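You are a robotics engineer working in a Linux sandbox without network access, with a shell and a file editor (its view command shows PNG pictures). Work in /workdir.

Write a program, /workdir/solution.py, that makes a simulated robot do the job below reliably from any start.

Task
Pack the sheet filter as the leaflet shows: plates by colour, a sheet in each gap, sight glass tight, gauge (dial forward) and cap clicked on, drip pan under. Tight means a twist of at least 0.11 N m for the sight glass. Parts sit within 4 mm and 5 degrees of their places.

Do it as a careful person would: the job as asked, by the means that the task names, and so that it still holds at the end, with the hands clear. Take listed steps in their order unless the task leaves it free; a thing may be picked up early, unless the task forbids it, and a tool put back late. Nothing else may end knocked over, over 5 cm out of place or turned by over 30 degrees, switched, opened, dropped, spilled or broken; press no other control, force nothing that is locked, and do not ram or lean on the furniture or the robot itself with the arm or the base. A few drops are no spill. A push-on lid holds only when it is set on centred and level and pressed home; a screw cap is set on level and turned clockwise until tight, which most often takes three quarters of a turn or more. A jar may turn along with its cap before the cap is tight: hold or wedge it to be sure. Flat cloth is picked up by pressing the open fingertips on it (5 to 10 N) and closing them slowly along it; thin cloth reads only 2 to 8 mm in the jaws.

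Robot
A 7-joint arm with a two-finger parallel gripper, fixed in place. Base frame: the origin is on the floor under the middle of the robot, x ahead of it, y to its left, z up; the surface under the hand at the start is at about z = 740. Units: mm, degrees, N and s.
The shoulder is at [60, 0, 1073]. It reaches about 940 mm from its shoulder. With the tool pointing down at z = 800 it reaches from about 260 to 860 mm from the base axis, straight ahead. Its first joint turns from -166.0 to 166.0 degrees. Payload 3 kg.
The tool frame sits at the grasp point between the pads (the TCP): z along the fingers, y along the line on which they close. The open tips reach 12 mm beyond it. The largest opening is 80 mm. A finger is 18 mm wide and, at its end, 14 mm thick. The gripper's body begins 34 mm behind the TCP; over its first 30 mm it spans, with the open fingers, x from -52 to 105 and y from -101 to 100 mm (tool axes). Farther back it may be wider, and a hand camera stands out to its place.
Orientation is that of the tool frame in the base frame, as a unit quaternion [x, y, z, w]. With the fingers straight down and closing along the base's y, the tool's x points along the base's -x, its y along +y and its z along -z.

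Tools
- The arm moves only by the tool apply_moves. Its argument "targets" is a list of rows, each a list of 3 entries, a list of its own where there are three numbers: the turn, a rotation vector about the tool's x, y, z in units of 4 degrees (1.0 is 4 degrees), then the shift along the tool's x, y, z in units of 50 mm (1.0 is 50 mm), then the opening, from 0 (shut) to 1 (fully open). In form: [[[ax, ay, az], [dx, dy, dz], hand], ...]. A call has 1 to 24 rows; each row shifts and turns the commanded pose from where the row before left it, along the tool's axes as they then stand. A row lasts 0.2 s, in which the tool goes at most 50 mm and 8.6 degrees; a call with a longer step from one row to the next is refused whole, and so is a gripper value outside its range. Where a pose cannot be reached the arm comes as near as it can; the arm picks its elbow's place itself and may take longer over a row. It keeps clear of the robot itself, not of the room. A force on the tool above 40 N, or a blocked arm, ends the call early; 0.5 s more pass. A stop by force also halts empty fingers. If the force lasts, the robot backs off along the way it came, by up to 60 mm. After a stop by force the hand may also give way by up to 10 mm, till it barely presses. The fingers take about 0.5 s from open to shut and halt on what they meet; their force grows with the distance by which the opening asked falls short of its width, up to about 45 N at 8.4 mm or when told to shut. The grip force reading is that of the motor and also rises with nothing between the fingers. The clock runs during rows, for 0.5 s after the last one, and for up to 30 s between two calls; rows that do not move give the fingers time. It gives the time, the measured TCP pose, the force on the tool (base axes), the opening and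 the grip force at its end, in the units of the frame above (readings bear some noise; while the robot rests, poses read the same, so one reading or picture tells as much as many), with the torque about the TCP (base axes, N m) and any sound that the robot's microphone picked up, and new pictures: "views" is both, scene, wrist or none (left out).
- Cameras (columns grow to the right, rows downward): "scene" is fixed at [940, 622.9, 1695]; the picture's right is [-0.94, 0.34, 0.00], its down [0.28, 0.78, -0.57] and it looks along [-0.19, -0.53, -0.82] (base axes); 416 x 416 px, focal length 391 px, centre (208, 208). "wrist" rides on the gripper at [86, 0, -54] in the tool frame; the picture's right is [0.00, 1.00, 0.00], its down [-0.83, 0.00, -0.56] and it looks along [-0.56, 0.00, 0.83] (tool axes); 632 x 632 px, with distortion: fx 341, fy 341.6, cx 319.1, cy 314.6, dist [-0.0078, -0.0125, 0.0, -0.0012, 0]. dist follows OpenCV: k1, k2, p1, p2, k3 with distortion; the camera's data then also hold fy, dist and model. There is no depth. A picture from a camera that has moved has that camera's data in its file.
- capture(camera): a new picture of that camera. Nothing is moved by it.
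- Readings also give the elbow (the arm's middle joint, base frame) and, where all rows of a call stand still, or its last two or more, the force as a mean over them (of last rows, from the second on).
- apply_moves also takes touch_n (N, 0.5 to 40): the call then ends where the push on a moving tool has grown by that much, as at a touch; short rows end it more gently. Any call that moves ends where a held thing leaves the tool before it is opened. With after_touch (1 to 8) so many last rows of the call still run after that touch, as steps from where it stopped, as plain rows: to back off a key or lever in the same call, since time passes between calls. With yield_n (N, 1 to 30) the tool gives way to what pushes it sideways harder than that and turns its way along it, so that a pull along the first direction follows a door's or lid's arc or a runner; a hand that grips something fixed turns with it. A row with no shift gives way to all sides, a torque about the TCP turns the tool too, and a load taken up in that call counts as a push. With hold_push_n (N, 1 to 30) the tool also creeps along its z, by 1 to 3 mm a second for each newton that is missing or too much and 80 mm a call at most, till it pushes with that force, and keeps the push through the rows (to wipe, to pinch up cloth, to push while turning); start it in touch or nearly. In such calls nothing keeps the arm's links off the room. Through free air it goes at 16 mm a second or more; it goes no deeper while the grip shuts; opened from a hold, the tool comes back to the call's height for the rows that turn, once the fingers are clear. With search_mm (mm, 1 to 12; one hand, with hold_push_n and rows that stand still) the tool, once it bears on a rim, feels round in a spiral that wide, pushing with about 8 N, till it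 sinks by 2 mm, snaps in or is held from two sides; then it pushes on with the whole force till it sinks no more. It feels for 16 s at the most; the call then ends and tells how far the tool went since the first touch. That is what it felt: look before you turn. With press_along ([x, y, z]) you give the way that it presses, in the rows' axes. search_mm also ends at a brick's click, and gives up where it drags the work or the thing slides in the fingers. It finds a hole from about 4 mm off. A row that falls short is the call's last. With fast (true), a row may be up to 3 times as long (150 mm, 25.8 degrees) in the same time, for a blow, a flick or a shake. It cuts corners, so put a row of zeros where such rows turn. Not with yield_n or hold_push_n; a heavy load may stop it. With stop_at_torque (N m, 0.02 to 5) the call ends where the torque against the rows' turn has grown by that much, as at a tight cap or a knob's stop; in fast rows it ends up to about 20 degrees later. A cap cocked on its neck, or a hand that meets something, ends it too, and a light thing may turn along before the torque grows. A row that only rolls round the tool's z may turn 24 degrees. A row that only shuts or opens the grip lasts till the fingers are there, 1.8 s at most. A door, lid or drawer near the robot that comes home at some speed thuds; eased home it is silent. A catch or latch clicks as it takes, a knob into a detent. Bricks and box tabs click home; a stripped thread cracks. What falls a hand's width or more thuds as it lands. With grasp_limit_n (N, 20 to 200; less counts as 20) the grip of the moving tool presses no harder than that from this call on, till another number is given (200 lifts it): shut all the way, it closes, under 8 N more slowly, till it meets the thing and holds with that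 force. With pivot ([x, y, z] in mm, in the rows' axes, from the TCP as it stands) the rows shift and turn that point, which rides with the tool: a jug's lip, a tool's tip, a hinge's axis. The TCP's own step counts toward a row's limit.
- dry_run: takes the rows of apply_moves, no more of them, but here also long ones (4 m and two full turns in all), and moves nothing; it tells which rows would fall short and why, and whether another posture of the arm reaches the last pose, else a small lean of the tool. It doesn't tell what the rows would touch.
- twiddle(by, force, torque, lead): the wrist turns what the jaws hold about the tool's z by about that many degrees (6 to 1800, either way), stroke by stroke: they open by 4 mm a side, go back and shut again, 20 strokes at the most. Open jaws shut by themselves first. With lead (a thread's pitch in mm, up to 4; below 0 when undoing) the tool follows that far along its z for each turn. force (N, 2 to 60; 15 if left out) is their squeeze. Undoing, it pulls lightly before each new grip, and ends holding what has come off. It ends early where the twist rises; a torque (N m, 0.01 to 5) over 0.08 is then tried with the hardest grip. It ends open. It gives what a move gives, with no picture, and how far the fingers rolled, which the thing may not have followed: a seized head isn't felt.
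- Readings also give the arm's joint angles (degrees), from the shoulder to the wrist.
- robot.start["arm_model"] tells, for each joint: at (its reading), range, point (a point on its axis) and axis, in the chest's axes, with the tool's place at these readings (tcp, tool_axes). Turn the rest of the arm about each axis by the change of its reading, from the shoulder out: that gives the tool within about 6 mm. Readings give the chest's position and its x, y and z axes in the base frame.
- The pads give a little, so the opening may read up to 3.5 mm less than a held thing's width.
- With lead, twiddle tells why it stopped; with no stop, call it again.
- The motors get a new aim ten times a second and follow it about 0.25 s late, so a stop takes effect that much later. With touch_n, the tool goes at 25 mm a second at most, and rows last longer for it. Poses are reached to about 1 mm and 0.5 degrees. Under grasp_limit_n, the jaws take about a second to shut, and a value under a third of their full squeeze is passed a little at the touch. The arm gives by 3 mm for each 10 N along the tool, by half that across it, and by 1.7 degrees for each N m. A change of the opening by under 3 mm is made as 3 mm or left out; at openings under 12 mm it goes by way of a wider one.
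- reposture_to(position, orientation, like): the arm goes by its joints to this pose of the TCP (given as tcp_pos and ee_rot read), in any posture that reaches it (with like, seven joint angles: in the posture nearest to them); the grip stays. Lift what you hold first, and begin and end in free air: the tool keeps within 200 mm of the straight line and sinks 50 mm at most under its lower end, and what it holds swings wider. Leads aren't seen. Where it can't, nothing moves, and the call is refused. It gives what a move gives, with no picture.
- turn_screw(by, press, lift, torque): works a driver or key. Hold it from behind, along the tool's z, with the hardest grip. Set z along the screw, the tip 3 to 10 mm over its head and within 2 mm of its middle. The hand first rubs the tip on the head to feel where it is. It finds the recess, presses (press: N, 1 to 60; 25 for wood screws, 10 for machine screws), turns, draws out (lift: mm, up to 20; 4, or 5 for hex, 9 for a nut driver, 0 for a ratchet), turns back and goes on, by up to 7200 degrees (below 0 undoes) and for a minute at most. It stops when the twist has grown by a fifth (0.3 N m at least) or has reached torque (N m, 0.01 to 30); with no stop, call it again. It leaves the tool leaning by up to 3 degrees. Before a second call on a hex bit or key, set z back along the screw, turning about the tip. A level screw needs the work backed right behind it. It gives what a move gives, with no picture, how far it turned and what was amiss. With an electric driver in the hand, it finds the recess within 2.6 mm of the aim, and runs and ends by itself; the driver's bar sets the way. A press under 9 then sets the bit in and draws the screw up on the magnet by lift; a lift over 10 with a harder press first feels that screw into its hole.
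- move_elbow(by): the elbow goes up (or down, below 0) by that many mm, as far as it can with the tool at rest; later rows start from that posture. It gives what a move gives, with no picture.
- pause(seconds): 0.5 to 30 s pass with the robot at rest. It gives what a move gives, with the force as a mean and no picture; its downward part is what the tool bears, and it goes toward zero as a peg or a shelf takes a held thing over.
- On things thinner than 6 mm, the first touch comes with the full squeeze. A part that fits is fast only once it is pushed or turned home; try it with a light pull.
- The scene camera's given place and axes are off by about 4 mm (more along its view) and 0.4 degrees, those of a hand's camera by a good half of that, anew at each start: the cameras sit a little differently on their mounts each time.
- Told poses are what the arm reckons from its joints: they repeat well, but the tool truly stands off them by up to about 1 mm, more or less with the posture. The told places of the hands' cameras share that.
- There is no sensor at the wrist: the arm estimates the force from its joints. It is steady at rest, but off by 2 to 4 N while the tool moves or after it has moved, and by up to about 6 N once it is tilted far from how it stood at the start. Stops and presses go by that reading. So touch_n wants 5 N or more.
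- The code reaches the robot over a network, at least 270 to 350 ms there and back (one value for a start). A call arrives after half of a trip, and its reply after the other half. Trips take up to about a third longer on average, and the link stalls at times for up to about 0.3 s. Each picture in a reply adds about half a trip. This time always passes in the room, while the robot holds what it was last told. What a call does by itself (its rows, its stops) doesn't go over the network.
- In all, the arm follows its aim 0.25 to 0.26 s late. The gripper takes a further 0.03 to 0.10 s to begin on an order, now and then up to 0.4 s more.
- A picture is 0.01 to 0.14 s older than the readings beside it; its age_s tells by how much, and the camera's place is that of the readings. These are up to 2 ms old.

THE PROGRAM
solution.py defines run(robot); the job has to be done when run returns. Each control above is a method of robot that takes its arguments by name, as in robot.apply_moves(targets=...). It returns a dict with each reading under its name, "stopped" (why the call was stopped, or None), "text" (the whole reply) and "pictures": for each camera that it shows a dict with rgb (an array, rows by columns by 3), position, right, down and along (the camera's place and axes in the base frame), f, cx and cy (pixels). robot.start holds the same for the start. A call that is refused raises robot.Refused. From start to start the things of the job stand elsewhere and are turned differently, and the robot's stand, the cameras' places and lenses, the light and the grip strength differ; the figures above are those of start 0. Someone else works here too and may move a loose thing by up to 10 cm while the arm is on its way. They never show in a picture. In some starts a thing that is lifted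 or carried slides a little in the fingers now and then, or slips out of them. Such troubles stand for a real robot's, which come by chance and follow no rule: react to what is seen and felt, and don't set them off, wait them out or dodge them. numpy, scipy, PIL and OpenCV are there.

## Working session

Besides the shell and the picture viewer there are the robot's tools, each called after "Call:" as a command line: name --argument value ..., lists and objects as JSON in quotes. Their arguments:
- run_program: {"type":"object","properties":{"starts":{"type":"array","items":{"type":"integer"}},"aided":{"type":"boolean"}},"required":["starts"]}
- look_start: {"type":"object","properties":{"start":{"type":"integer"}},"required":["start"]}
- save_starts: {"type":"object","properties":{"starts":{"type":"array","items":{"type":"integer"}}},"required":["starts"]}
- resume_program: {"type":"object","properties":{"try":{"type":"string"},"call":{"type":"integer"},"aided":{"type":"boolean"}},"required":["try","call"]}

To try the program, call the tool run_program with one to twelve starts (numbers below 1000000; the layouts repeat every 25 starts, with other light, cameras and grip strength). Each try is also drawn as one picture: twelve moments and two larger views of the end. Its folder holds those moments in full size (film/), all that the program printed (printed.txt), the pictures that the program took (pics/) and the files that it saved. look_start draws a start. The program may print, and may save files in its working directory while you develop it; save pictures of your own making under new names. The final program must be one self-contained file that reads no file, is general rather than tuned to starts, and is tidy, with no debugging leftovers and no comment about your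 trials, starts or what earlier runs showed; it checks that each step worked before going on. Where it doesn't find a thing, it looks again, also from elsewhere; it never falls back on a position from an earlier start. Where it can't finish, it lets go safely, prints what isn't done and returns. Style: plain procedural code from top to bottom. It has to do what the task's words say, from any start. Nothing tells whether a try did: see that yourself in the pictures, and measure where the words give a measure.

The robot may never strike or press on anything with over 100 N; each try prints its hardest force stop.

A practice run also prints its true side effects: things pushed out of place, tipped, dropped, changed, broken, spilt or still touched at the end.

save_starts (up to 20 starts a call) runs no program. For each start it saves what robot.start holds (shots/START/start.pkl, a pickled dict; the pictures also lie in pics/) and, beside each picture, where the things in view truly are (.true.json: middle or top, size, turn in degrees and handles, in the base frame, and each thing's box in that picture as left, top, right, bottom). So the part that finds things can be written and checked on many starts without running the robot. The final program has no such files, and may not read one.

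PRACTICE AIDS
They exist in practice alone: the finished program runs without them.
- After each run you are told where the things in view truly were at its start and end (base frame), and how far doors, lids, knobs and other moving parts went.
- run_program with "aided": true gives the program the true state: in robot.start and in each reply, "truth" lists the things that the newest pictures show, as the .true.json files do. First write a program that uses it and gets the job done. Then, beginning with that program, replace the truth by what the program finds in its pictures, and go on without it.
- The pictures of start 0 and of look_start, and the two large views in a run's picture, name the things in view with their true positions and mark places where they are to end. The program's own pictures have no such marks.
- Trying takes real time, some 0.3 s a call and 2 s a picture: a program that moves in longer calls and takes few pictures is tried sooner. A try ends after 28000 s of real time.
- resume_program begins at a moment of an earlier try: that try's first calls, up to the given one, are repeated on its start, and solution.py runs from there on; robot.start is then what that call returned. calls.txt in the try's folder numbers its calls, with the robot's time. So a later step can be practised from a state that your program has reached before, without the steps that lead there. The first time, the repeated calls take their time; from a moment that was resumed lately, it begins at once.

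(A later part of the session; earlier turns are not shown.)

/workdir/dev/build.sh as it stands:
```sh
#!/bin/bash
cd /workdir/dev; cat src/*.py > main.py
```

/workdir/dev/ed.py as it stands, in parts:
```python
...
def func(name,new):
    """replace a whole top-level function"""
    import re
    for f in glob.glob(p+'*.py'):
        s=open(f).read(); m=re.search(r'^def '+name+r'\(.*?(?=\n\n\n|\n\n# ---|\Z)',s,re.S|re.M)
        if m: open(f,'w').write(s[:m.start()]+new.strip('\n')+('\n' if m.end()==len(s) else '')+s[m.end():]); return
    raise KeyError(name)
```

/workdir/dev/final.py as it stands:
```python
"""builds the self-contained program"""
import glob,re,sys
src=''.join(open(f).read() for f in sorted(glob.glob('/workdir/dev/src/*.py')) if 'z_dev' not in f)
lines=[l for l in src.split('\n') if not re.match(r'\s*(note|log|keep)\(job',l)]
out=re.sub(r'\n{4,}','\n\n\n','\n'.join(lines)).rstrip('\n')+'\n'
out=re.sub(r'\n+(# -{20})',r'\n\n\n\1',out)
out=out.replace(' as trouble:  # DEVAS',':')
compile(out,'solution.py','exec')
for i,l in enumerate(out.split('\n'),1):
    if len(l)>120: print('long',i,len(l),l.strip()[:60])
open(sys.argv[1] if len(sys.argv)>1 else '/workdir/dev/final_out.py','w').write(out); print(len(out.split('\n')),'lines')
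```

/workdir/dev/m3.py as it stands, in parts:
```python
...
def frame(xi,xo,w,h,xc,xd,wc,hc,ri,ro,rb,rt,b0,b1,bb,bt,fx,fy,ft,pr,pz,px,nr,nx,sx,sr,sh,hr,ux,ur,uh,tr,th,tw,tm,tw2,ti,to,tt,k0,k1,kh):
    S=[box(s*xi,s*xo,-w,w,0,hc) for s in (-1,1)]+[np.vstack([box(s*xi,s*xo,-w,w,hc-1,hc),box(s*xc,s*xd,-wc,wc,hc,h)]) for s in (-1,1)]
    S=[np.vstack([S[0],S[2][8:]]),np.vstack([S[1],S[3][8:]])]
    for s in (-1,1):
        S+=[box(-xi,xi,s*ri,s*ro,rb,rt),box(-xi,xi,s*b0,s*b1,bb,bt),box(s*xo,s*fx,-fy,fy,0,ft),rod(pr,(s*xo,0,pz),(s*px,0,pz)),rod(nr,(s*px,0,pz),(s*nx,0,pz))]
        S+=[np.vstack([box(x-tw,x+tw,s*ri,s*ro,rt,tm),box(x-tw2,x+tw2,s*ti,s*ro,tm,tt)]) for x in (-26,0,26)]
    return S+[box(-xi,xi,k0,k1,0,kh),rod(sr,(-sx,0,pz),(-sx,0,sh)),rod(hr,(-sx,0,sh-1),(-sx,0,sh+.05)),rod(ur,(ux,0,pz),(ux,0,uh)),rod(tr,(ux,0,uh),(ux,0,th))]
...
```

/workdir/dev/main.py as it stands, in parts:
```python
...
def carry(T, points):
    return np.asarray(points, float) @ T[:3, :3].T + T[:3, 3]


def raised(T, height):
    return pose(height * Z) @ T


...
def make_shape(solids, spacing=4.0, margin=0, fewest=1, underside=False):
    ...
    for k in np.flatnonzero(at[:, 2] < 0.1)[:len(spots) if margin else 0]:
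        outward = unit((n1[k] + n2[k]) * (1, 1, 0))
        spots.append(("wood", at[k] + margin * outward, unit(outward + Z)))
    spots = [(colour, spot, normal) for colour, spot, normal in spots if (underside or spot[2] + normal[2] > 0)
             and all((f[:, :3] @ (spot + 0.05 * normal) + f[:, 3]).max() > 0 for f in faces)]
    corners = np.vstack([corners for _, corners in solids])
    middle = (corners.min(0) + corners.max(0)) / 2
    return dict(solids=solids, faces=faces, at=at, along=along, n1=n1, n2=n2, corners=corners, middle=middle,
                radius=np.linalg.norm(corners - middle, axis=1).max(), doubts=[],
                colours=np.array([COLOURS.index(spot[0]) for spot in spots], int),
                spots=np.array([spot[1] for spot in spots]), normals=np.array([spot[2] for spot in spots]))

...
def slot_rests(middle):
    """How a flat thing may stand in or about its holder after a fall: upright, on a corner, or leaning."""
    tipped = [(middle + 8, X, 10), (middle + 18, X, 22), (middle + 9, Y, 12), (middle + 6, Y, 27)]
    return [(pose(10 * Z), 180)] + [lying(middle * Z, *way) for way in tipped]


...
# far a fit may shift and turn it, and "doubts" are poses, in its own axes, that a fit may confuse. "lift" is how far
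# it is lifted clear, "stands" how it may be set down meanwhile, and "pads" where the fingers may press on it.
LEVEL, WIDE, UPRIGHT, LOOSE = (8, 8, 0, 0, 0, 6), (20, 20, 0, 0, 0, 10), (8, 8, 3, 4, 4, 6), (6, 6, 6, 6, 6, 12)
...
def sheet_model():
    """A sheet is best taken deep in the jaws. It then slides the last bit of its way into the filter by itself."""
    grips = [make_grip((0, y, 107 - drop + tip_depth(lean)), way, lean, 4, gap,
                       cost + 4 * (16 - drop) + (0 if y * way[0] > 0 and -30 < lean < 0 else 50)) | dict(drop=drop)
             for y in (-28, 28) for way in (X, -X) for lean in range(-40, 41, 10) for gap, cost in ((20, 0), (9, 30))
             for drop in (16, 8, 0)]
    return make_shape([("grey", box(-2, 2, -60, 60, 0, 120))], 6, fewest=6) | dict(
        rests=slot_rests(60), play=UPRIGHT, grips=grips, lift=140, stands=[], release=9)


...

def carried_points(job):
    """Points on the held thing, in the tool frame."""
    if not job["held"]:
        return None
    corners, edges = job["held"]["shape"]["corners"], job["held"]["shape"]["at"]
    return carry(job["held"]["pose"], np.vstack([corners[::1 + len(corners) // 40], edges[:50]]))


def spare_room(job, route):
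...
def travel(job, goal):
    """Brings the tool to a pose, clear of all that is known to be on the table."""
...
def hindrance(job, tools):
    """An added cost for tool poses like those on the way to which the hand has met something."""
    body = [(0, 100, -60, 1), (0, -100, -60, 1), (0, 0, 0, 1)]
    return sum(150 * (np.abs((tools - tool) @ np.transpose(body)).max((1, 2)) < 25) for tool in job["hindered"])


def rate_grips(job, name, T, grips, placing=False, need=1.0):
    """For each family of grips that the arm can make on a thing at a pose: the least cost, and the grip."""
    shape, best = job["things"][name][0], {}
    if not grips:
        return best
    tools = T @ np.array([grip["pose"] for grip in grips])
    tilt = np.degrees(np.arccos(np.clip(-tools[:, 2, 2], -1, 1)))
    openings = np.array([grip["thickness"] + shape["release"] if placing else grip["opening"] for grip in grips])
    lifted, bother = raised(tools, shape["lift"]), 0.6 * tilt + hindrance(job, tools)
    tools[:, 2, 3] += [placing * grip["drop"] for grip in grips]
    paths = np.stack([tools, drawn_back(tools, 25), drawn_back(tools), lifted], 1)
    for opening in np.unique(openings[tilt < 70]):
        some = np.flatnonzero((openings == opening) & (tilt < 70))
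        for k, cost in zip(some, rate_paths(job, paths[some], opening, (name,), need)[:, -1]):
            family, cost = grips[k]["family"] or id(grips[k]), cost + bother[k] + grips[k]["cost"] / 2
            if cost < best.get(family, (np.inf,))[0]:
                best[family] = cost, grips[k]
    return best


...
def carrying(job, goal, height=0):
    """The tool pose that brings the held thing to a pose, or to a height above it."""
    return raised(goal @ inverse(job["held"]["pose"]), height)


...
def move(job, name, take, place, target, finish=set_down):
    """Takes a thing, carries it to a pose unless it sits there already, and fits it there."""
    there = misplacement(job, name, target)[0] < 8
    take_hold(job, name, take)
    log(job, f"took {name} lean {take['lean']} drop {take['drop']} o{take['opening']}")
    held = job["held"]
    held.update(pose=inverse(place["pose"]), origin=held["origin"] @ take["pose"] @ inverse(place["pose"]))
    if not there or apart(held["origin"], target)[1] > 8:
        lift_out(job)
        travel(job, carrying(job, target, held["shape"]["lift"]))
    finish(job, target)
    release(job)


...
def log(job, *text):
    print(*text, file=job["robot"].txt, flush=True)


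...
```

Call:
run_program --starts '[100,101,102,103,104,105,106,107,108,109]'

```text
start 100: the program ran to its end; ended at 1146 s after 534 calls; force stops 0; side effects: none; picture: runs/056_start100/film.png
truly, at the start (base frame, mm): inlet plate middle [532.0, -252.0, 813.0], turned 98.0 degrees; outlet plate middle [518.0, -153.0, 813.0], turned 98.0 degrees; inlet plate middle [525.0, -203.0, 813.0], turned 98.0 degrees; outlet plate middle [510.0, -104.0, 813.0], turned 98.0 degrees; filter sheet middle [809.0, -257.0, 810.0], turned 77.0 degrees; filter sheet middle [818.0, -220.0, 810.0], turned 77.0 degrees; filter sheet middle [826.0, -183.0, 810.0], turned 77.0 degrees; filter sheet middle [834.0, -146.0, 810.0], turned 77.0 degrees; filter sheet middle [842.0, -109.0, 810.0], turned 77.0 degrees; drip pan middle [791.0, 313.0, 755.0], turned 76.0 degrees; pressure gauge middle [838.0, 453.0, 790.0], turned 76.0 degrees; sight glass middle [775.0, 454.0, 763.0], turned 151.0 degrees; vent cap middle [695.0, 489.0, 757.0], turned 76.0 degrees; plate holder middle [521.0, -178.0, 753.0], turned 98.0 degrees
truly, at the end (base frame, mm): inlet plate middle [690.0, 47.0, 843.0], turned 90.0 degrees; outlet plate middle [689.0, 71.0, 843.0], turned 90.0 degrees; inlet plate middle [690.0, 99.0, 843.0], turned 90.0 degrees; outlet plate middle [689.0, 124.0, 843.0], turned 90.0 degrees; filter sheet middle [689.0, 33.0, 840.0], turned 90.0 degrees; filter sheet middle [690.0, 59.0, 840.0], turned 90.0 degrees; filter sheet middle [690.0, 85.0, 840.0], turned 90.0 degrees; filter sheet middle [690.0, 111.0, 840.0], turned 90.0 degrees; filter sheet middle [691.0, 137.0, 840.0], turned 90.0 degrees; drip pan middle [709.0, 84.0,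 755.0], turned 90.0 degrees; pressure gauge middle [688.0, -29.0, 895.0], turned 90.0 degrees; sight glass middle [690.0, 199.0, 891.0], turned -63.0 degrees; vent cap middle [690.0, 199.0, 928.0], turned 49.0 degrees
The filter is packed.

start 101: the program ran to its end; ended at 1305 s after 559 calls; force stops 0; side effects: none; picture: runs/056_start101/film.png
truly, at the start (base frame, mm): inlet plate middle [545.0, -409.0, 813.0], turned 118.0 degrees; outlet plate middle [499.0, -321.0, 813.0], turned 118.0 degrees; inlet plate middle [522.0, -365.0, 813.0], turned 118.0 degrees; outlet plate middle [475.0, -277.0, 813.0], turned 118.0 degrees; filter sheet middle [784.0, -365.0, 810.0], turned 120.0 degrees; filter sheet middle [765.0, -332.0, 810.0], turned 120.0 degrees; filter sheet middle [746.0, -299.0, 810.0], turned 120.0 degrees; filter sheet middle [727.0, -266.0, 810.0], turned 120.0 degrees; filter sheet middle [709.0, -233.0, 810.0], turned 120.0 degrees; drip pan middle [745.0, 156.0, 755.0], turned 112.0 degrees; pressure gauge middle [750.0, 375.0, 751.0], turned 69.0 degrees; sight glass middle [699.0, 324.0, 787.0], turned 74.0 degrees; vent cap middle [640.0, 360.0, 757.0], turned 171.0 degrees; leaflet middle [426.0, 101.0, 873.0], turned 94.0 degrees
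truly, at the end (base frame, mm): inlet plate middle [640.0, -103.0, 843.0], turned 90.0 degrees; outlet plate middle [640.0, -78.0, 843.0], turned 90.0 degrees; inlet plate middle [640.0, -51.0, 843.0], turned 90.0 degrees; outlet plate middle [640.0, -26.0, 843.0], turned 90.0 degrees; filter sheet middle [641.0, -117.0, 840.0], turned 90.0 degrees; filter sheet middle [639.0, -90.0, 840.0], turned 90.0 degrees; filter sheet middle [640.0, -65.0, 840.0], turned 90.0 degrees; filter sheet middle [640.0, -39.0, 840.0], turned 90.0 degrees; filter sheet middle [639.0, -13.0, 840.0], turned 90.0 degrees; drip pan middle [659.0, -65.0, 755.0], turned 90.0 degrees; pressure gauge middle [638.0, -179.0, 895.0], turned 90.0 degrees; sight glass middle [640.0, 49.0, 891.0], turned 18.0 degrees; vent cap middle [640.0, 49.0, 928.0], turned -86.0 degrees; leaflet middle [426.0, 101.0, 873.0], turned 94.0 degrees
The filter is packed.

start 102: the program ran to its end; ended at 1010 s after 449 calls; force stops 0; side effects: none; picture: runs/056_start102/film.png
truly, at the start (base frame, mm): inlet plate middle [793.0, 357.0, 813.0], turned -90.0 degrees; outlet plate middle [793.0, 257.0, 813.0], turned -90.0 degrees; inlet plate middle [793.0, 307.0, 813.0], turned -90.0 degrees; outlet plate middle [794.0, 207.0, 813.0], turned -90.0 degrees; filter sheet middle [496.0, 280.0, 810.0], turned -98.0 degrees; filter sheet middle [491.0, 242.0, 810.0], turned -98.0 degrees; filter sheet middle [486.0, 204.0, 810.0], turned -98.0 degrees; filter sheet middle [481.0, 167.0, 810.0], turned -98.0 degrees; filter sheet middle [476.0, 129.0, 810.0], turned -98.0 degrees; drip pan middle [636.0, -99.0, 755.0], turned -95.0 degrees; pressure gauge middle [607.0, -214.0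, 790.0], turned -108.0 degrees; sight glass middle [701.0, -240.0, 764.0], turned -13.0 degrees; vent cap middle [747.0, -261.0, 757.0], turned -108.0 degrees; oak stave middle [618.0, -431.0, 800.0], turned -90.0 degrees
truly, at the end (base frame, mm): inlet plate middle [661.0, 104.0, 843.0], turned -90.0 degrees; outlet plate middle [662.0, 78.0, 843.0], turned -90.0 degrees; inlet plate middle [660.0, 53.0, 843.0], turned -90.0 degrees; outlet plate middle [662.0, 26.0, 843.0], turned -90.0 degrees; filter sheet middle [659.0, 116.0, 840.0], turned -90.0 degrees; filter sheet middle [660.0, 91.0, 840.0], turned -90.0 degrees; filter sheet middle [661.0, 65.0, 840.0], turned -90.0 degrees; filter sheet middle [661.0, 39.0, 840.0], turned -90.0 degrees; filter sheet middle [661.0, 13.0, 840.0], turned -90.0 degrees; drip pan middle [642.0, 65.0, 755.0], turned -90.0 degrees; pressure gauge middle [662.0, 179.0, 895.0], turned -90.0 degrees; sight glass middle [660.0, -49.0, 891.0], turned 79.0 degrees; vent cap middle [660.0, -49.0, 928.0], turned -165.0 degrees
The filter is packed.

start 103: the program ran to its end; ended at 909 s after 377 calls; force stops 0; side effects: none; picture: runs/056_start103/film.png
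truly, at the start (base frame, mm): inlet plate middle [402.0, -203.0, 813.0], turned 72.0 degrees; outlet plate middle [433.0, -108.0, 813.0], turned 72.0 degrees; inlet plate middle [417.0, -156.0, 813.0], turned 72.0 degrees; outlet plate middle [448.0, -61.0, 813.0], turned 72.0 degrees; filter sheet middle [594.0, -229.0, 810.0], turned 55.0 degrees; filter sheet middle [616.0, -198.0, 810.0], turned 55.0 degrees; filter sheet middle [638.0, -167.0, 810.0], turned 55.0 degrees; filter sheet middle [660.0, -136.0, 810.0], turned 55.0 degrees; filter sheet middle [682.0, -105.0, 810.0], turned 55.0 degrees; drip pan middle [550.0, 316.0, 755.0], turned 110.0 degrees; pressure gauge middle [608.0, 497.0, 790.0], turned 101.0 degrees; sight glass middle [525.0, 492.0, 764.0], turned -58.0 degrees; vent cap middle [463.0, 470.0, 757.0], turned 101.0 degrees; plate holder middle [425.0, -132.0, 753.0], turned 72.0 degrees; sheet holder middle [638.0, -167.0, 757.0], turned 55.0 degrees
truly, at the end (base frame, mm): inlet plate middle [540.0, 97.0, 843.0], turned 90.0 degrees; outlet plate middle [540.0, 122.0, 843.0], turned 90.0 degrees; inlet plate middle [540.0, 149.0, 843.0], turned 90.0 degrees; outlet plate middle [540.0, 174.0, 843.0], turned 90.0 degrees; filter sheet middle [540.0, 187.0, 840.0], turned 90.0 degrees; filter sheet middle [539.0, 161.0, 840.0], turned 90.0 degrees; filter sheet middle [540.0, 135.0, 840.0], turned 90.0 degrees; filter sheet middle [539.0, 110.0, 840.0], turned 90.0 degrees; filter sheet middle [539.0, 82.0, 840.0], turned 90.0 degrees; drip pan middle [560.0, 135.0, 755.0], turned 90.0 degrees; pressure gauge middle [538.0, 21.0, 895.0], turned 90.0 degrees; sight glass middle [540.0, 249.0, 891.0], turned 155.0 degrees; vent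 cap middle [540.0, 249.0, 928.0], turned 139.0 degrees; plate holder middle [425.0, -132.0, 753.0], turned 72.0 degrees; sheet holder middle [638.0, -167.0, 757.0], turned 55.0 degrees
The filter is packed.

start 104: the program ran to its end; ended at 880 s after 373 calls; force stops 0; side effects: none; picture: runs/056_start104/film.png
truly, at the start (base frame, mm): inlet plate middle [460.0, -162.0, 813.0], turned 107.0 degrees; outlet plate middle [431.0, -66.0, 813.0], turned 107.0 degrees; inlet plate middle [446.0, -114.0, 813.0], turned 107.0 degrees; outlet plate middle [417.0, -19.0, 813.0], turned 107.0 degrees; filter sheet middle [771.0, -142.0, 810.0], turned 96.0 degrees; filter sheet middle [767.0, -104.0, 810.0], turned 96.0 degrees; filter sheet middle [763.0, -66.0, 810.0], turned 96.0 degrees; filter sheet middle [759.0, -28.0, 810.0], turned 96.0 degrees; filter sheet middle [754.0, 9.0, 810.0], turned 96.0 degrees; drip pan middle [618.0, 364.0, 755.0], turned 65.0 degrees; pressure gauge middle [647.0, 499.0, 790.0], turned 86.0 degrees; sight glass middle [570.0, 505.0, 787.0], turned 86.0 degrees; vent cap middle [491.0, 527.0, 757.0], turned 29.0 degrees; leaflet middle [353.0, 332.0, 873.0], turned 89.0 degrees; fittings board middle [575.0, 504.0, 752.0], turned 86.0 degrees
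truly, at the end (base frame, mm): inlet plate middle [590.0, 97.0, 843.0], turned 90.0 degrees; outlet plate middle [589.0, 122.0, 843.0], turned 90.0 degrees; inlet plate middle [589.0, 149.0, 843.0], turned 90.0 degrees; outlet plate middle [590.0, 174.0, 843.0], turned 90.0 degrees; filter sheet middle [590.0, 187.0, 840.0], turned 90.0 degrees; filter sheet middle [590.0, 161.0, 840.0], turned 90.0 degrees; filter sheet middle [590.0, 135.0, 840.0], turned 90.0 degrees; filter sheet middle [589.0, 109.0, 840.0], turned 90.0 degrees; filter sheet middle [589.0, 83.0, 840.0], turned 90.0 degrees; drip pan middle [609.0, 135.0, 755.0], turned 90.0 degrees; pressure gauge middle [588.0, 21.0, 895.0], turned 90.0 degrees; sight glass middle [590.0, 249.0, 891.0], turned 122.0 degrees; vent cap middle [590.0, 249.0, 928.0], turned -27.0 degrees; leaflet middle [353.0, 332.0, 873.0], turned 89.0 degrees
The filter is packed.

start 105: the program ran to its end; ended at 1209 s after 540 calls; force stops 0; side effects: none; picture: runs/056_start105/film.png
truly, at the start (base frame, mm): inlet plate middle [216.0, -402.0, 813.0], turned 36.0 degrees; outlet plate middle [296.0, -343.0, 813.0], turned 36.0 degrees; inlet plate middle [256.0, -372.0, 813.0], turned 36.0 degrees; outlet plate middle [337.0, -313.0, 813.0], turned 36.0 degrees; filter sheet middle [479.0, -595.0, 810.0], turned 55.0 degrees; filter sheet middle [501.0, -564.0, 810.0], turned 55.0 degrees; filter sheet middle [523.0, -533.0, 810.0], turned 55.0 degrees; filter sheet middle [545.0, -502.0, 810.0], turned 55.0 degrees; filter sheet middle [566.0, -471.0, 810.0], turned 55.0 degrees; drip pan middle [754.0, -224.0, 755.0], turned 18.0 degrees; pressure gauge middle [885.0, -96.0,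 790.0], turned 40.0 degrees; sight glass middle [836.0, -37.0, 787.0], turned 40.0 degrees; vent cap middle [790.0, 16.0, 757.0], turned 40.0 degrees; leaflet middle [489.0, -34.0, 873.0], turned 50.0 degrees
truly, at the end (base frame, mm): inlet plate middle [519.0, -313.0, 843.0], turned 45.0 degrees; outlet plate middle [539.0, -296.0, 843.0], turned 45.0 degrees; inlet plate middle [557.0, -277.0, 843.0], turned 45.0 degrees; outlet plate middle [576.0, -258.0, 843.0], turned 45.0 degrees; filter sheet middle [479.0, -595.0, 810.0], turned 55.0 degrees; filter sheet middle [501.0, -564.0, 810.0], turned 55.0 degrees; filter sheet middle [556.0, -287.0, 908.0], turned 147.0 degrees; filter sheet middle [530.0, -304.0, 840.0], turned 45.0 degrees; filter sheet middle [511.0, -322.0, 840.0], turned 45.0 degrees; drip pan middle [754.0, -224.0, 755.0], turned 18.0 degrees; pressure gauge middle [885.0, -96.0, 790.0], turned 40.0 degrees; sight glass middle [836.0, -37.0, 787.0], turned 40.0 degrees; vent cap middle [790.0, 16.0, 757.0], turned 40.0 degrees; leaflet middle [489.0, -34.0, 873.0], turned 50.0 degrees
Stopped: there is no way to hold the sheet 3. Not done: sheet 3, sheet 4, sheet 5, gauge, sight glass, cap, drip pan.

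start 106: the program ran to its end; ended at 856 s after 380 calls; force stops 0; side effects: none; picture: runs/056_start106/film.png
truly, at the start (base frame, mm): inlet plate middle [386.0, -264.0, 813.0], turned 97.0 degrees; outlet plate middle [373.0, -165.0, 813.0], turned 97.0 degrees; inlet plate middle [379.0, -215.0, 813.0], turned 97.0 degrees; outlet plate middle [367.0, -115.0, 813.0], turned 97.0 degrees; filter sheet middle [629.0, -160.0, 810.0], turned 63.0 degrees; filter sheet middle [646.0, -126.0, 810.0], turned 63.0 degrees; filter sheet middle [664.0, -92.0, 810.0], turned 63.0 degrees; filter sheet middle [681.0, -59.0, 810.0], turned 63.0 degrees; filter sheet middle [699.0, -25.0, 810.0], turned 63.0 degrees; drip pan middle [567.0, 294.0, 755.0], turned 118.0 degrees; pressure gauge middle [651.0, 458.0, 790.0], turned 98.0 degrees; sight glass middle [575.0, 447.0, 787.0], turned 98.0 degrees; vent cap middle [505.0, 437.0, 757.0], turned 98.0 degrees; leaflet middle [323.0, 274.0, 873.0], turned 84.0 degrees
truly, at the end (base frame, mm): inlet plate middle [539.0, 47.0, 843.0], turned 90.0 degrees; outlet plate middle [540.0, 71.0, 843.0], turned 90.0 degrees; inlet plate middle [538.0, 99.0, 843.0], turned 90.0 degrees; outlet plate middle [540.0, 124.0, 843.0], turned 90.0 degrees; filter sheet middle [541.0, 137.0, 840.0], turned 90.0 degrees; filter sheet middle [539.0, 111.0, 840.0], turned 90.0 degrees; filter sheet middle [540.0, 85.0, 840.0], turned 90.0 degrees; filter sheet middle [540.0, 59.0, 840.0], turned 90.0 degrees; filter sheet middle [539.0, 33.0, 840.0], turned 90.0 degrees; drip pan middle [559.0, 85.0, 755.0], turned 90.0 degrees; pressure gauge middle [538.0, -29.0, 895.0], turned 90.0 degrees; sight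 glass middle [540.0, 199.0, 891.0], turned 129.0 degrees; vent cap middle [540.0, 199.0, 928.0], turned -37.0 degrees; leaflet middle [323.0, 274.0, 873.0], turned 84.0 degrees
The filter is packed.

start 107: the program ran to its end; ended at 1092 s after 467 calls; force stops 0; side effects: none; picture: runs/056_start107/film.png
truly, at the start (base frame, mm): inlet plate middle [296.0, -417.0, 813.0], turned 65.0 degrees; outlet plate middle [338.0, -326.0, 813.0], turned 65.0 degrees; inlet plate middle [317.0, -371.0, 813.0], turned 65.0 degrees; outlet plate middle [359.0, -280.0, 813.0], turned 65.0 degrees; filter sheet middle [474.0, -573.0, 810.0], turned 61.0 degrees; filter sheet middle [493.0, -540.0, 810.0], turned 61.0 degrees; filter sheet middle [511.0, -507.0, 810.0], turned 61.0 degrees; filter sheet middle [530.0, -473.0, 810.0], turned 61.0 degrees; filter sheet middle [548.0, -440.0, 810.0], turned 61.0 degrees; drip pan middle [795.0, -160.0, 755.0], turned 54.0 degrees; pressure gauge middle [950.0, -144.0, 790.0], turned 32.0 degrees; sight glass middle [904.0, -98.0, 763.0], turned -148.0 degrees; vent cap middle [872.0, -19.0, 757.0], turned 32.0 degrees; plate holder middle [327.0, -348.0, 753.0], turned 65.0 degrees
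truly, at the end (base frame, mm): inlet plate middle [555.0, -278.0, 843.0], turned 45.0 degrees; outlet plate middle [574.0, -261.0, 843.0], turned 45.0 degrees; inlet plate middle [593.0, -241.0, 843.0], turned 45.0 degrees; outlet plate middle [610.0, -223.0, 843.0], turned 45.0 degrees; filter sheet middle [546.0, -288.0, 840.0], turned 45.0 degrees; filter sheet middle [564.0, -269.0, 840.0], turned 45.0 degrees; filter sheet middle [583.0, -251.0, 840.0], turned 45.0 degrees; filter sheet middle [601.0, -233.0, 840.0], turned 45.0 degrees; filter sheet middle [619.0, -214.0, 840.0], turned 45.0 degrees; drip pan middle [596.0, -264.0, 755.0], turned 45.0 degrees; pressure gauge middle [501.0, -330.0, 895.0], turned 45.0 degrees; sight glass middle [664.0, -170.0, 891.0], turned -49.0 degrees; vent cap middle [664.0, -170.0, 928.0], turned 145.0 degrees
The filter is packed.

start 108: the program ran to its end; ended at 976 s after 421 calls; force stops 0; side effects: none; picture: runs/056_start108/film.png
truly, at the start (base frame, mm): inlet plate middle [513.0, -180.0, 813.0], turned 81.0 degrees; outlet plate middle [528.0, -81.0, 813.0], turned 81.0 degrees; inlet plate middle [520.0, -131.0, 813.0], turned 81.0 degrees; outlet plate middle [536.0, -32.0, 813.0], turned 81.0 degrees; filter sheet middle [861.0, -78.0, 810.0], turned 90.0 degrees; filter sheet middle [861.0, -40.0, 810.0], turned 90.0 degrees; filter sheet middle [861.0, -2.0, 810.0], turned 90.0 degrees; filter sheet middle [861.0, 36.0, 810.0], turned 90.0 degrees; filter sheet middle [861.0, 74.0, 810.0], turned 90.0 degrees; drip pan middle [730.0, 328.0, 755.0], turned 121.0 degrees; pressure gauge middle [794.0, 482.0, 790.0], turned 79.0 degrees; sight glass middle [702.0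, 502.0, 764.0], turned 120.0 degrees; vent cap middle [650.0, 510.0, 757.0], turned 79.0 degrees; plate holder middle [524.0, -106.0, 753.0], turned 81.0 degrees
truly, at the end (base frame, mm): inlet plate middle [639.0, 96.0, 843.0], turned 90.0 degrees; outlet plate middle [641.0, 122.0, 843.0], turned 90.0 degrees; inlet plate middle [640.0, 149.0, 843.0], turned 90.0 degrees; outlet plate middle [641.0, 174.0, 843.0], turned 90.0 degrees; filter sheet middle [641.0, 187.0, 840.0], turned 90.0 degrees; filter sheet middle [640.0, 161.0, 840.0], turned 90.0 degrees; filter sheet middle [640.0, 134.0, 840.0], turned 90.0 degrees; filter sheet middle [640.0, 108.0, 840.0], turned 90.0 degrees; filter sheet middle [640.0, 82.0, 840.0], turned 90.0 degrees; drip pan middle [658.0, 135.0, 755.0], turned 90.0 degrees; pressure gauge middle [638.0, 21.0, 895.0], turned 90.0 degrees; sight glass middle [640.0, 249.0, 891.0], turned 83.0 degrees; vent cap middle [640.0, 249.0, 928.0], turned -25.0 degrees; plate holder middle [524.0, -106.0, 753.0], turned 81.0 degrees
The filter is packed.

start 109: the program ran to its end; ended at 970 s after 411 calls; force stops 0; side effects: none; picture: runs/056_start109/film.png
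truly, at the start (base frame, mm): inlet plate middle [733.0, 412.0, 813.0], turned -69.0 degrees; outlet plate middle [769.0, 319.0, 813.0], turned -69.0 degrees; inlet plate middle [751.0, 366.0, 813.0], turned -69.0 degrees; outlet plate middle [787.0, 272.0, 813.0], turned -69.0 degrees; filter sheet middle [501.0, 315.0, 810.0], turned -83.0 degrees; filter sheet middle [506.0, 277.0, 810.0], turned -83.0 degrees; filter sheet middle [510.0, 239.0, 810.0], turned -83.0 degrees; filter sheet middle [515.0, 202.0, 810.0], turned -83.0 degrees; filter sheet middle [519.0, 164.0, 810.0], turned -83.0 degrees; drip pan middle [619.0, -124.0, 755.0], turned 73.0 degrees; pressure gauge middle [594.0, -254.0, 752.0], turned -17.0 degrees; sight glass middle [713.0, -286.0, 776.0], turned -79.0 degrees; vent cap middle [736.0, -282.0, 757.0], turned -79.0 degrees
truly, at the end (base frame, mm): inlet plate middle [661.0, 104.0, 843.0], turned -90.0 degrees; outlet plate middle [662.0, 79.0, 843.0], turned -90.0 degrees; inlet plate middle [661.0, 52.0, 843.0], turned -89.0 degrees; outlet plate middle [660.0, 26.0, 843.0], turned -90.0 degrees; filter sheet middle [660.0, 14.0, 840.0], turned -90.0 degrees; filter sheet middle [660.0, 38.0, 840.0], turned -90.0 degrees; filter sheet middle [660.0, 66.0, 840.0], turned -90.0 degrees; filter sheet middle [660.0, 91.0, 840.0], turned -90.0 degrees; filter sheet middle [661.0, 118.0, 840.0], turned -90.0 degrees; drip pan middle [642.0, 66.0, 755.0], turned -90.0 degrees; pressure gauge middle [662.0, 179.0, 895.0], turned -90.0 degrees; sight glass middle [660.0, -49.0, 891.0], turned 138.0 degrees; vent cap middle [660.0, -49.0, 928.0], turned -134.0 degrees
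The filter is packed.
```

```bash
cd /workdir; ls runs/056_start105; grep -n "left the tool" runs/056_start10*/calls.txt | head; sed -n '125,175p' runs/056_start105/calls.txt | cut -c1-260
```

```text
calls.txt
film
film.png
pics
printed.txt
solution.py
125 286.8 s apply_moves
126 288.3 s apply_moves
127 290.7 s apply_moves
128 292.7 s reposture_to
129 293.8 s reposture_to
130 294.2 s capture
131 295.4 s apply_moves
132 296.4 s apply_moves
133 301.9 s apply_moves
134 303.0 s apply_moves
135 304.7 s apply_moves
136 306.3 s apply_moves
137 308.1 s apply_moves
138 310.0 s reposture_to
139 310.3 s capture
140 314.0 s reposture_to
141 314.3 s capture
142 316.4 s apply_moves
143 318.9 s reposture_to
144 319.2 s capture
145 321.2 s apply_moves
146 323.3 s apply_moves
147 324.7 s apply_moves
148 327.1 s apply_moves
149 329.0 s reposture_to
150 330.1 s reposture_to
151 330.4 s capture
152 333.2 s apply_moves
153 334.3 s apply_moves
154 336.5 s apply_moves
155 337.6 s apply_moves
156 339.0 s apply_moves
157 340.0 s apply_moves
158 340.3 s capture
159 342.7 s apply_moves
160 343.7 s apply_moves
161 349.0 s apply_moves
162 350.1 s apply_moves
163 351.5 s apply_moves
164 353.2 s apply_moves
165 354.8 s apply_moves
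166 357.1 s reposture_to
167 357.4 s capture
168 361.1 s reposture_to
169 361.4 s capture
170 363.9 s reposture_to
171 364.3 s capture
172 371.7 s reposture_to
173 372.1 s capture
174 375.7 s reposture_to
175 376.0 s capture
```

View /workdir/runs/056_start105/film.png

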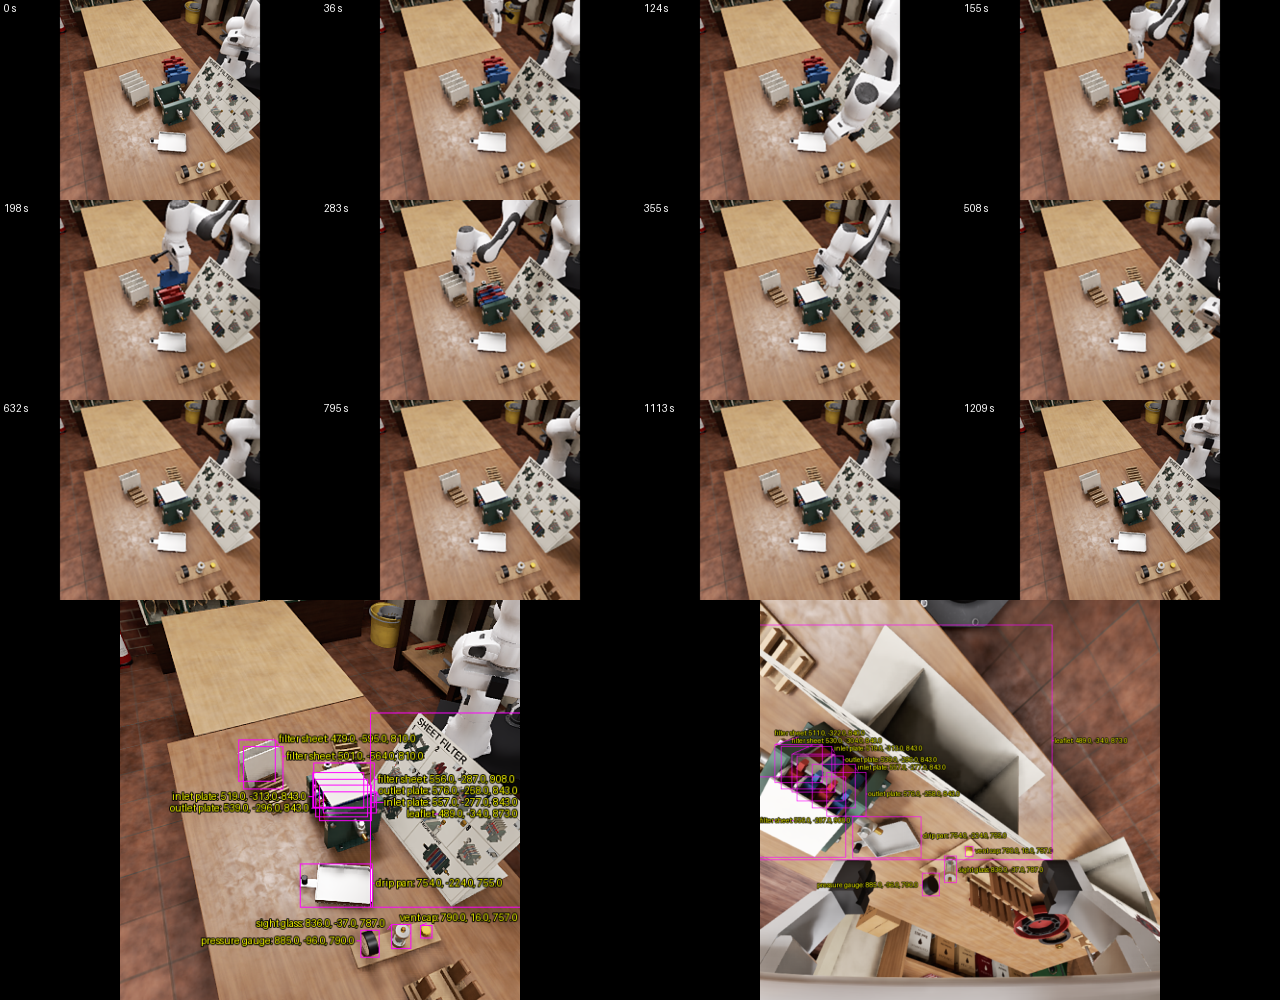

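```bash
cd /workdir; ls runs/056_start105/pics | head -100 | tr '\n' ' '; grep -c capture runs/056_start105/calls.txt; awk '/capture/{n++; if($1>=120 && $1<=172) print n,$1}' runs/056_start105/calls.txt | tr '\n' ';'; cat runs/056_start105/pics/$(ls runs/056_start105/pics | grep json | sed -n 40p)
```

```text
000_scene.json 000_scene.png 000_wrist.json 000_wrist.png 002_wrist.json 002_wrist.png 005_wrist.json 005_wrist.png 007_wrist.json 007_wrist.png 010_wrist.json 010_wrist.png 012_wrist.json 012_wrist.png 015_wrist.json 015_wrist.png 018_wrist.json 018_wrist.png 020_wrist.json 020_wrist.png 023_wrist.json 023_wrist.png 026_wrist.json 026_wrist.png 029_wrist.json 029_wrist.png 031_wrist.json 031_wrist.png 034_wrist.json 034_wrist.png 036_wrist.json 036_wrist.png 039_wrist.json 039_wrist.png 041_wrist.json 041_wrist.png 045_wrist.json 045_wrist.png 052_wrist.json 052_wrist.png 061_wrist.json 061_wrist.png 065_wrist.json 065_wrist.png 073_wrist.json 073_wrist.png 081_wrist.json 081_wrist.png 085_wrist.json 085_wrist.png 093_wrist.json 093_wrist.png 101_wrist.json 101_wrist.png 104_wrist.json 104_wrist.png 112_wrist.json 112_wrist.png 120_wrist.json 120_wrist.png 125_wrist.json 125_wrist.png 131_wrist.json 131_wrist.png 141_wrist.json 141_wrist.png 143_wrist.json 143_wrist.png 147_wrist.json 147_wrist.png 154_wrist.json 154_wrist.png 164_wrist.json 164_wrist.png 166_wrist.json 166_wrist.png 170_wrist.json 170_wrist.png 177_wrist.json 177_wrist.png 185_wrist.json 185_wrist.png 195_wrist.json 195_wrist.png 197_wrist.json 197_wrist.png 199_wrist.json 199_wrist.png 201_wrist.json 201_wrist.png 204_wrist.json 204_wrist.png 208_wrist.json 208_wrist.png 210_wrist.json 210_wrist.png 212_wrist.json 212_wrist.png 215_wrist.json 215_wrist.png 197
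32 120;33 123;34 130;35 139;36 141;37 144;38 151;39 158;40 167;41 169;42 171;{"position": [461.5, -199.5, 1063.6], "right": [0.7083, 0.7058, -0.0099], "down": [0.511, -0.503, 0.6971], "along": [0.4871, -0.4988, -0.7169], "f": 341.0, "cx": 319.1, "cy": 314.6, "fy": 341.6, "dist": [-0.0078, -0.0125, 0.0, -0.0012, 0], "model": "radial", "age_s": 0.092}
```

```bash
cd /workdir; python3 - <<'EOF'
from PIL import Image
import glob
fs=sorted(glob.glob('runs/056_start105/pics/*_wrist.png'))
pick=[fs[i] for i in (34,37,38,39,40,41)]
print(pick)
W=Image.new('RGB',(632*3,632*2))
for k,f in enumerate(pick): W.paste(Image.open(f),(632*(k%3),632*(k//3)))
W.save('view/a.png')
EOF
```

```text
['runs/056_start105/pics/154_wrist.png', 'runs/056_start105/pics/170_wrist.png', 'runs/056_start105/pics/177_wrist.png', 'runs/056_start105/pics/185_wrist.png', 'runs/056_start105/pics/195_wrist.png', 'runs/056_start105/pics/197_wrist.png']
```

View /workdir/view/a.png

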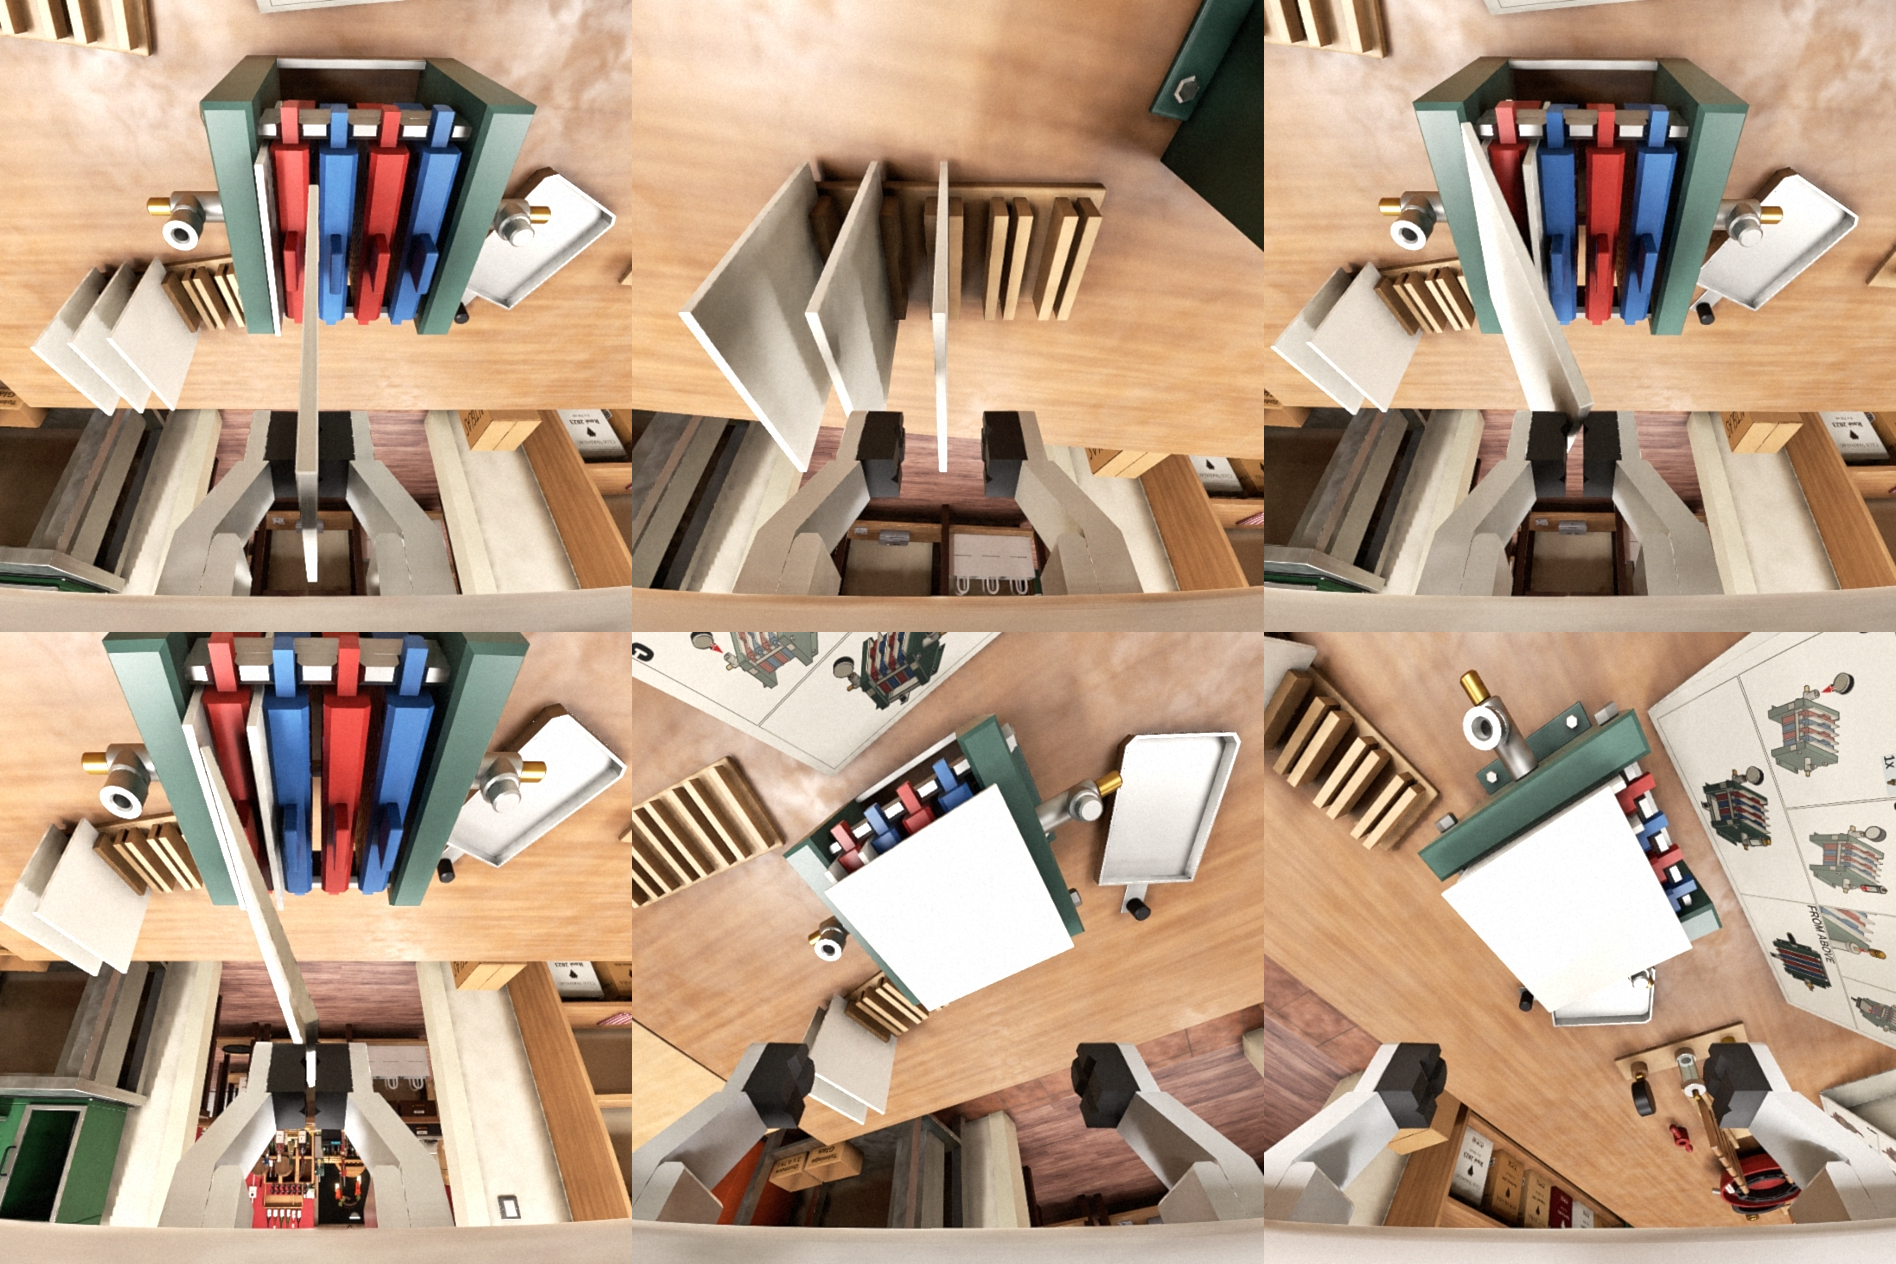

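```bash
cd /workdir; python3 - <<'EOF'
import glob,re,collections
import numpy as np
cnt=collections.Counter(); big=[]
for f in sorted(glob.glob('runs/0*/log.txt')):
    if int(f[5:8])<25: continue
    for l in open(f):
        m=re.match(r'in hand (.*?) (\d\.\d\d) \[(.*?)\] \[(.*?)\]',l)
        if m:
            n=re.sub(r'(first|second|red|blue) | \d','',m[1]); s=np.array(m[3].split(),float); r=np.array(m[4].split(),float)
            cnt[n]+=1
            if (np.linalg.norm(s)>3 or np.linalg.norm(r)>3 or float(m[2])<0.5) and n in('sheet','plate'): big.append((f[5:-8],m[1],m[2],s.tolist(),r.tolist()))
print(cnt)
for b in big: print(*b)
EOF
```

```text
Counter({'sheet': 554, 'plate': 444, 'sight glass': 194, 'gauge': 152, 'cap': 119, 'drip pan': 114})
025_start29 sheet 1 0.94 [2.5, -0.0, 5.6] [0.3, 10.2, -0.4]
025_start29 sheet 1 0.68 [-1.6, -0.1, -0.6] [-0.2, -4.0, 0.2]
025_start30 sheet 2 0.92 [3.0, -0.0, 10.5] [-0.1, -11.3, 0.0]
025_start30 sheet 2 0.84 [0.6, -0.2, -0.0] [-0.0, 5.6, -0.2]
025_start30 sheet 2 0.39 [-0.2, 0.0, 0.1] [-0.1, 0.0, 0.1]
025_start30 sheet 2 0.44 [-0.2, -0.0, -0.1] [-0.1, -0.1, 0.0]
025_start30 sheet 2 0.61 [0.2, -0.1, 2.8] [0.0, -12.1, -0.1]
025_start30 sheet 2 0.75 [-0.0, 0.1, 2.7] [-0.0, -12.5, 0.0]
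025_start30 sheet 2 1.00 [3.3, -0.1, 4.4] [0.0, -5.8, -0.1]
025_start33 sheet 5 0.95 [-0.6, -0.2, 3.8] [-0.1, 7.4, -0.1]
027_start41 sheet 1 0.91 [0.6, 0.6, 4.9] [0.2, 9.5, 0.2]
027_start41 sheet 1 0.84 [-0.6, 0.1, -2.6] [0.0, -5.2, -0.0]
027_start41 sheet 5 0.83 [-0.1, 0.4, 5.3] [0.1, 12.3, 0.2]
037_start1026 sheet 4 0.51 [2.2, 0.4, 14.9] [0.0, -16.1, 0.3]
037_start1026 sheet 4 0.39 [-0.7, 0.3, -0.5] [0.2, 1.3, 0.1]
037_start1026 sheet 4 0.42 [0.8, 0.2, 0.5] [0.1, -0.5, 0.1]
037_start1026 sheet 4 0.49 [-1.6, 0.3, 12.2] [-0.0, 5.7, 0.3]
037_start1026 sheet 4 0.85 [-2.1, -0.9, 2.1] [-0.2, 8.9, -0.5]
037_start1026 sheet 4 0.43 [-0.1, -0.1, -0.0] [0.0, -0.1, -0.1]
037_start1026 sheet 4 0.69 [-2.3, -0.2, -1.4] [-0.1, -13.5, 0.1]
037_start1048 sheet 3 0.89 [3.2, -0.5, 18.5] [0.0, 14.9, 0.0]
046_start1054 sheet 1 0.50 [-1.6, -0.0, 2.8] [0.1, 15.7, 0.0]
046_start1054 sheet 1 0.47 [0.7, 0.0, 0.2] [0.1, -0.8, 0.0]
046_start1054 sheet 1 0.45 [0.0, -0.3, -1.0] [-0.3, -0.5, 0.4]
046_start1059 sheet 4 0.80 [5.2, -0.2, 15.8] [0.2, 5.1, -0.3]
052_start1105 sheet 4 0.86 [1.6, -0.0, 21.8] [0.2, 15.3, -0.3]
053_start1113 second red plate 0.90 [-1.6, -0.2, 2.9] [-0.0, 0.1, -0.1]
053_start1113 sheet 4 0.48 [2.1, 0.0, 8.5] [-0.1, 9.5, -0.0]
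055_start1156 first red plate 0.82 [-4.8, 0.1, 4.1] [-0.1, 7.8, 0.0]
```

```bash
cd /workdir; cat > /tmp/e4.py <<'EOF'
import sys; sys.path.insert(0,'/workdir/dev'); from ed import *
sub('''radius=np.linalg.norm(corners - middle, axis=1).max(), doubts=[],''','''radius=np.linalg.norm(corners - middle, axis=1).max(), doubts=[], sag=0,''')
sub('''rests=slot_rests(60), play=UPRIGHT, grips=grips, lift=140, stands=[], release=9)''','''rests=slot_rests(60), play=UPRIGHT, grips=grips, lift=140, sag=45, stands=[], release=9)''')
sub('''# it is lifted clear, "stands" how it may be set down meanwhile, and "pads" where the fingers may press on it.''',
'''# it is lifted clear, "sag" how much lower it may hang if it slides in the fingers, "stands" how it may be set down
# meanwhile, and "pads" where the fingers may press on it.''')
func('carried_points','''def carried_points(job):
    """Points on the held thing, as it is and as it may come to hang, in the tool frame."""
    if not job["held"]:
        return None
    shape = job["held"]["shape"]
    points = np.vstack([shape["corners"][::1 + len(shape["corners"]) // 40], shape["at"][:50]])
    return carry(job["held"]["pose"], np.vstack([points - sag * Z for sag in {0, shape["sag"]}]))
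''')
sub('''    lifted, bother = raised(tools, shape["lift"]), 0.6 * tilt + hindrance(job, tools)''',
'''    lifted, bother = raised(tools, shape["lift"] + placing * shape["sag"]), 0.6 * tilt + hindrance(job, tools)''')
sub('''        travel(job, carrying(job, target, held["shape"]["lift"]))
    finish''','''        travel(job, carrying(job, target, held["shape"]["lift"] + held["shape"]["sag"]))
    finish''')
EOF
python3 /tmp/e4.py; sh dev/build.sh; python3 dev/final.py; sed -n '/^def carried_points/,/^def spare_room/p' dev/main.py; cat dev/devsol.py
```

```text
1782 lines
def carried_points(job):
    """Points on the held thing, as it is and as it may come to hang, in the tool frame."""
    if not job["held"]:
        return None
    shape = job["held"]["shape"]
    points = np.vstack([shape["corners"][::1 + len(shape["corners"]) // 40], shape["at"][:50]])
    return carry(job["held"]["pose"], np.vstack([points - sag * Z for sag in {0, shape["sag"]}]))


def spare_room(job, route):
import sys; sys.path.insert(0,'/workdir/dev')
from wrap import *
def run(robot): go(robot,seed=False)
```

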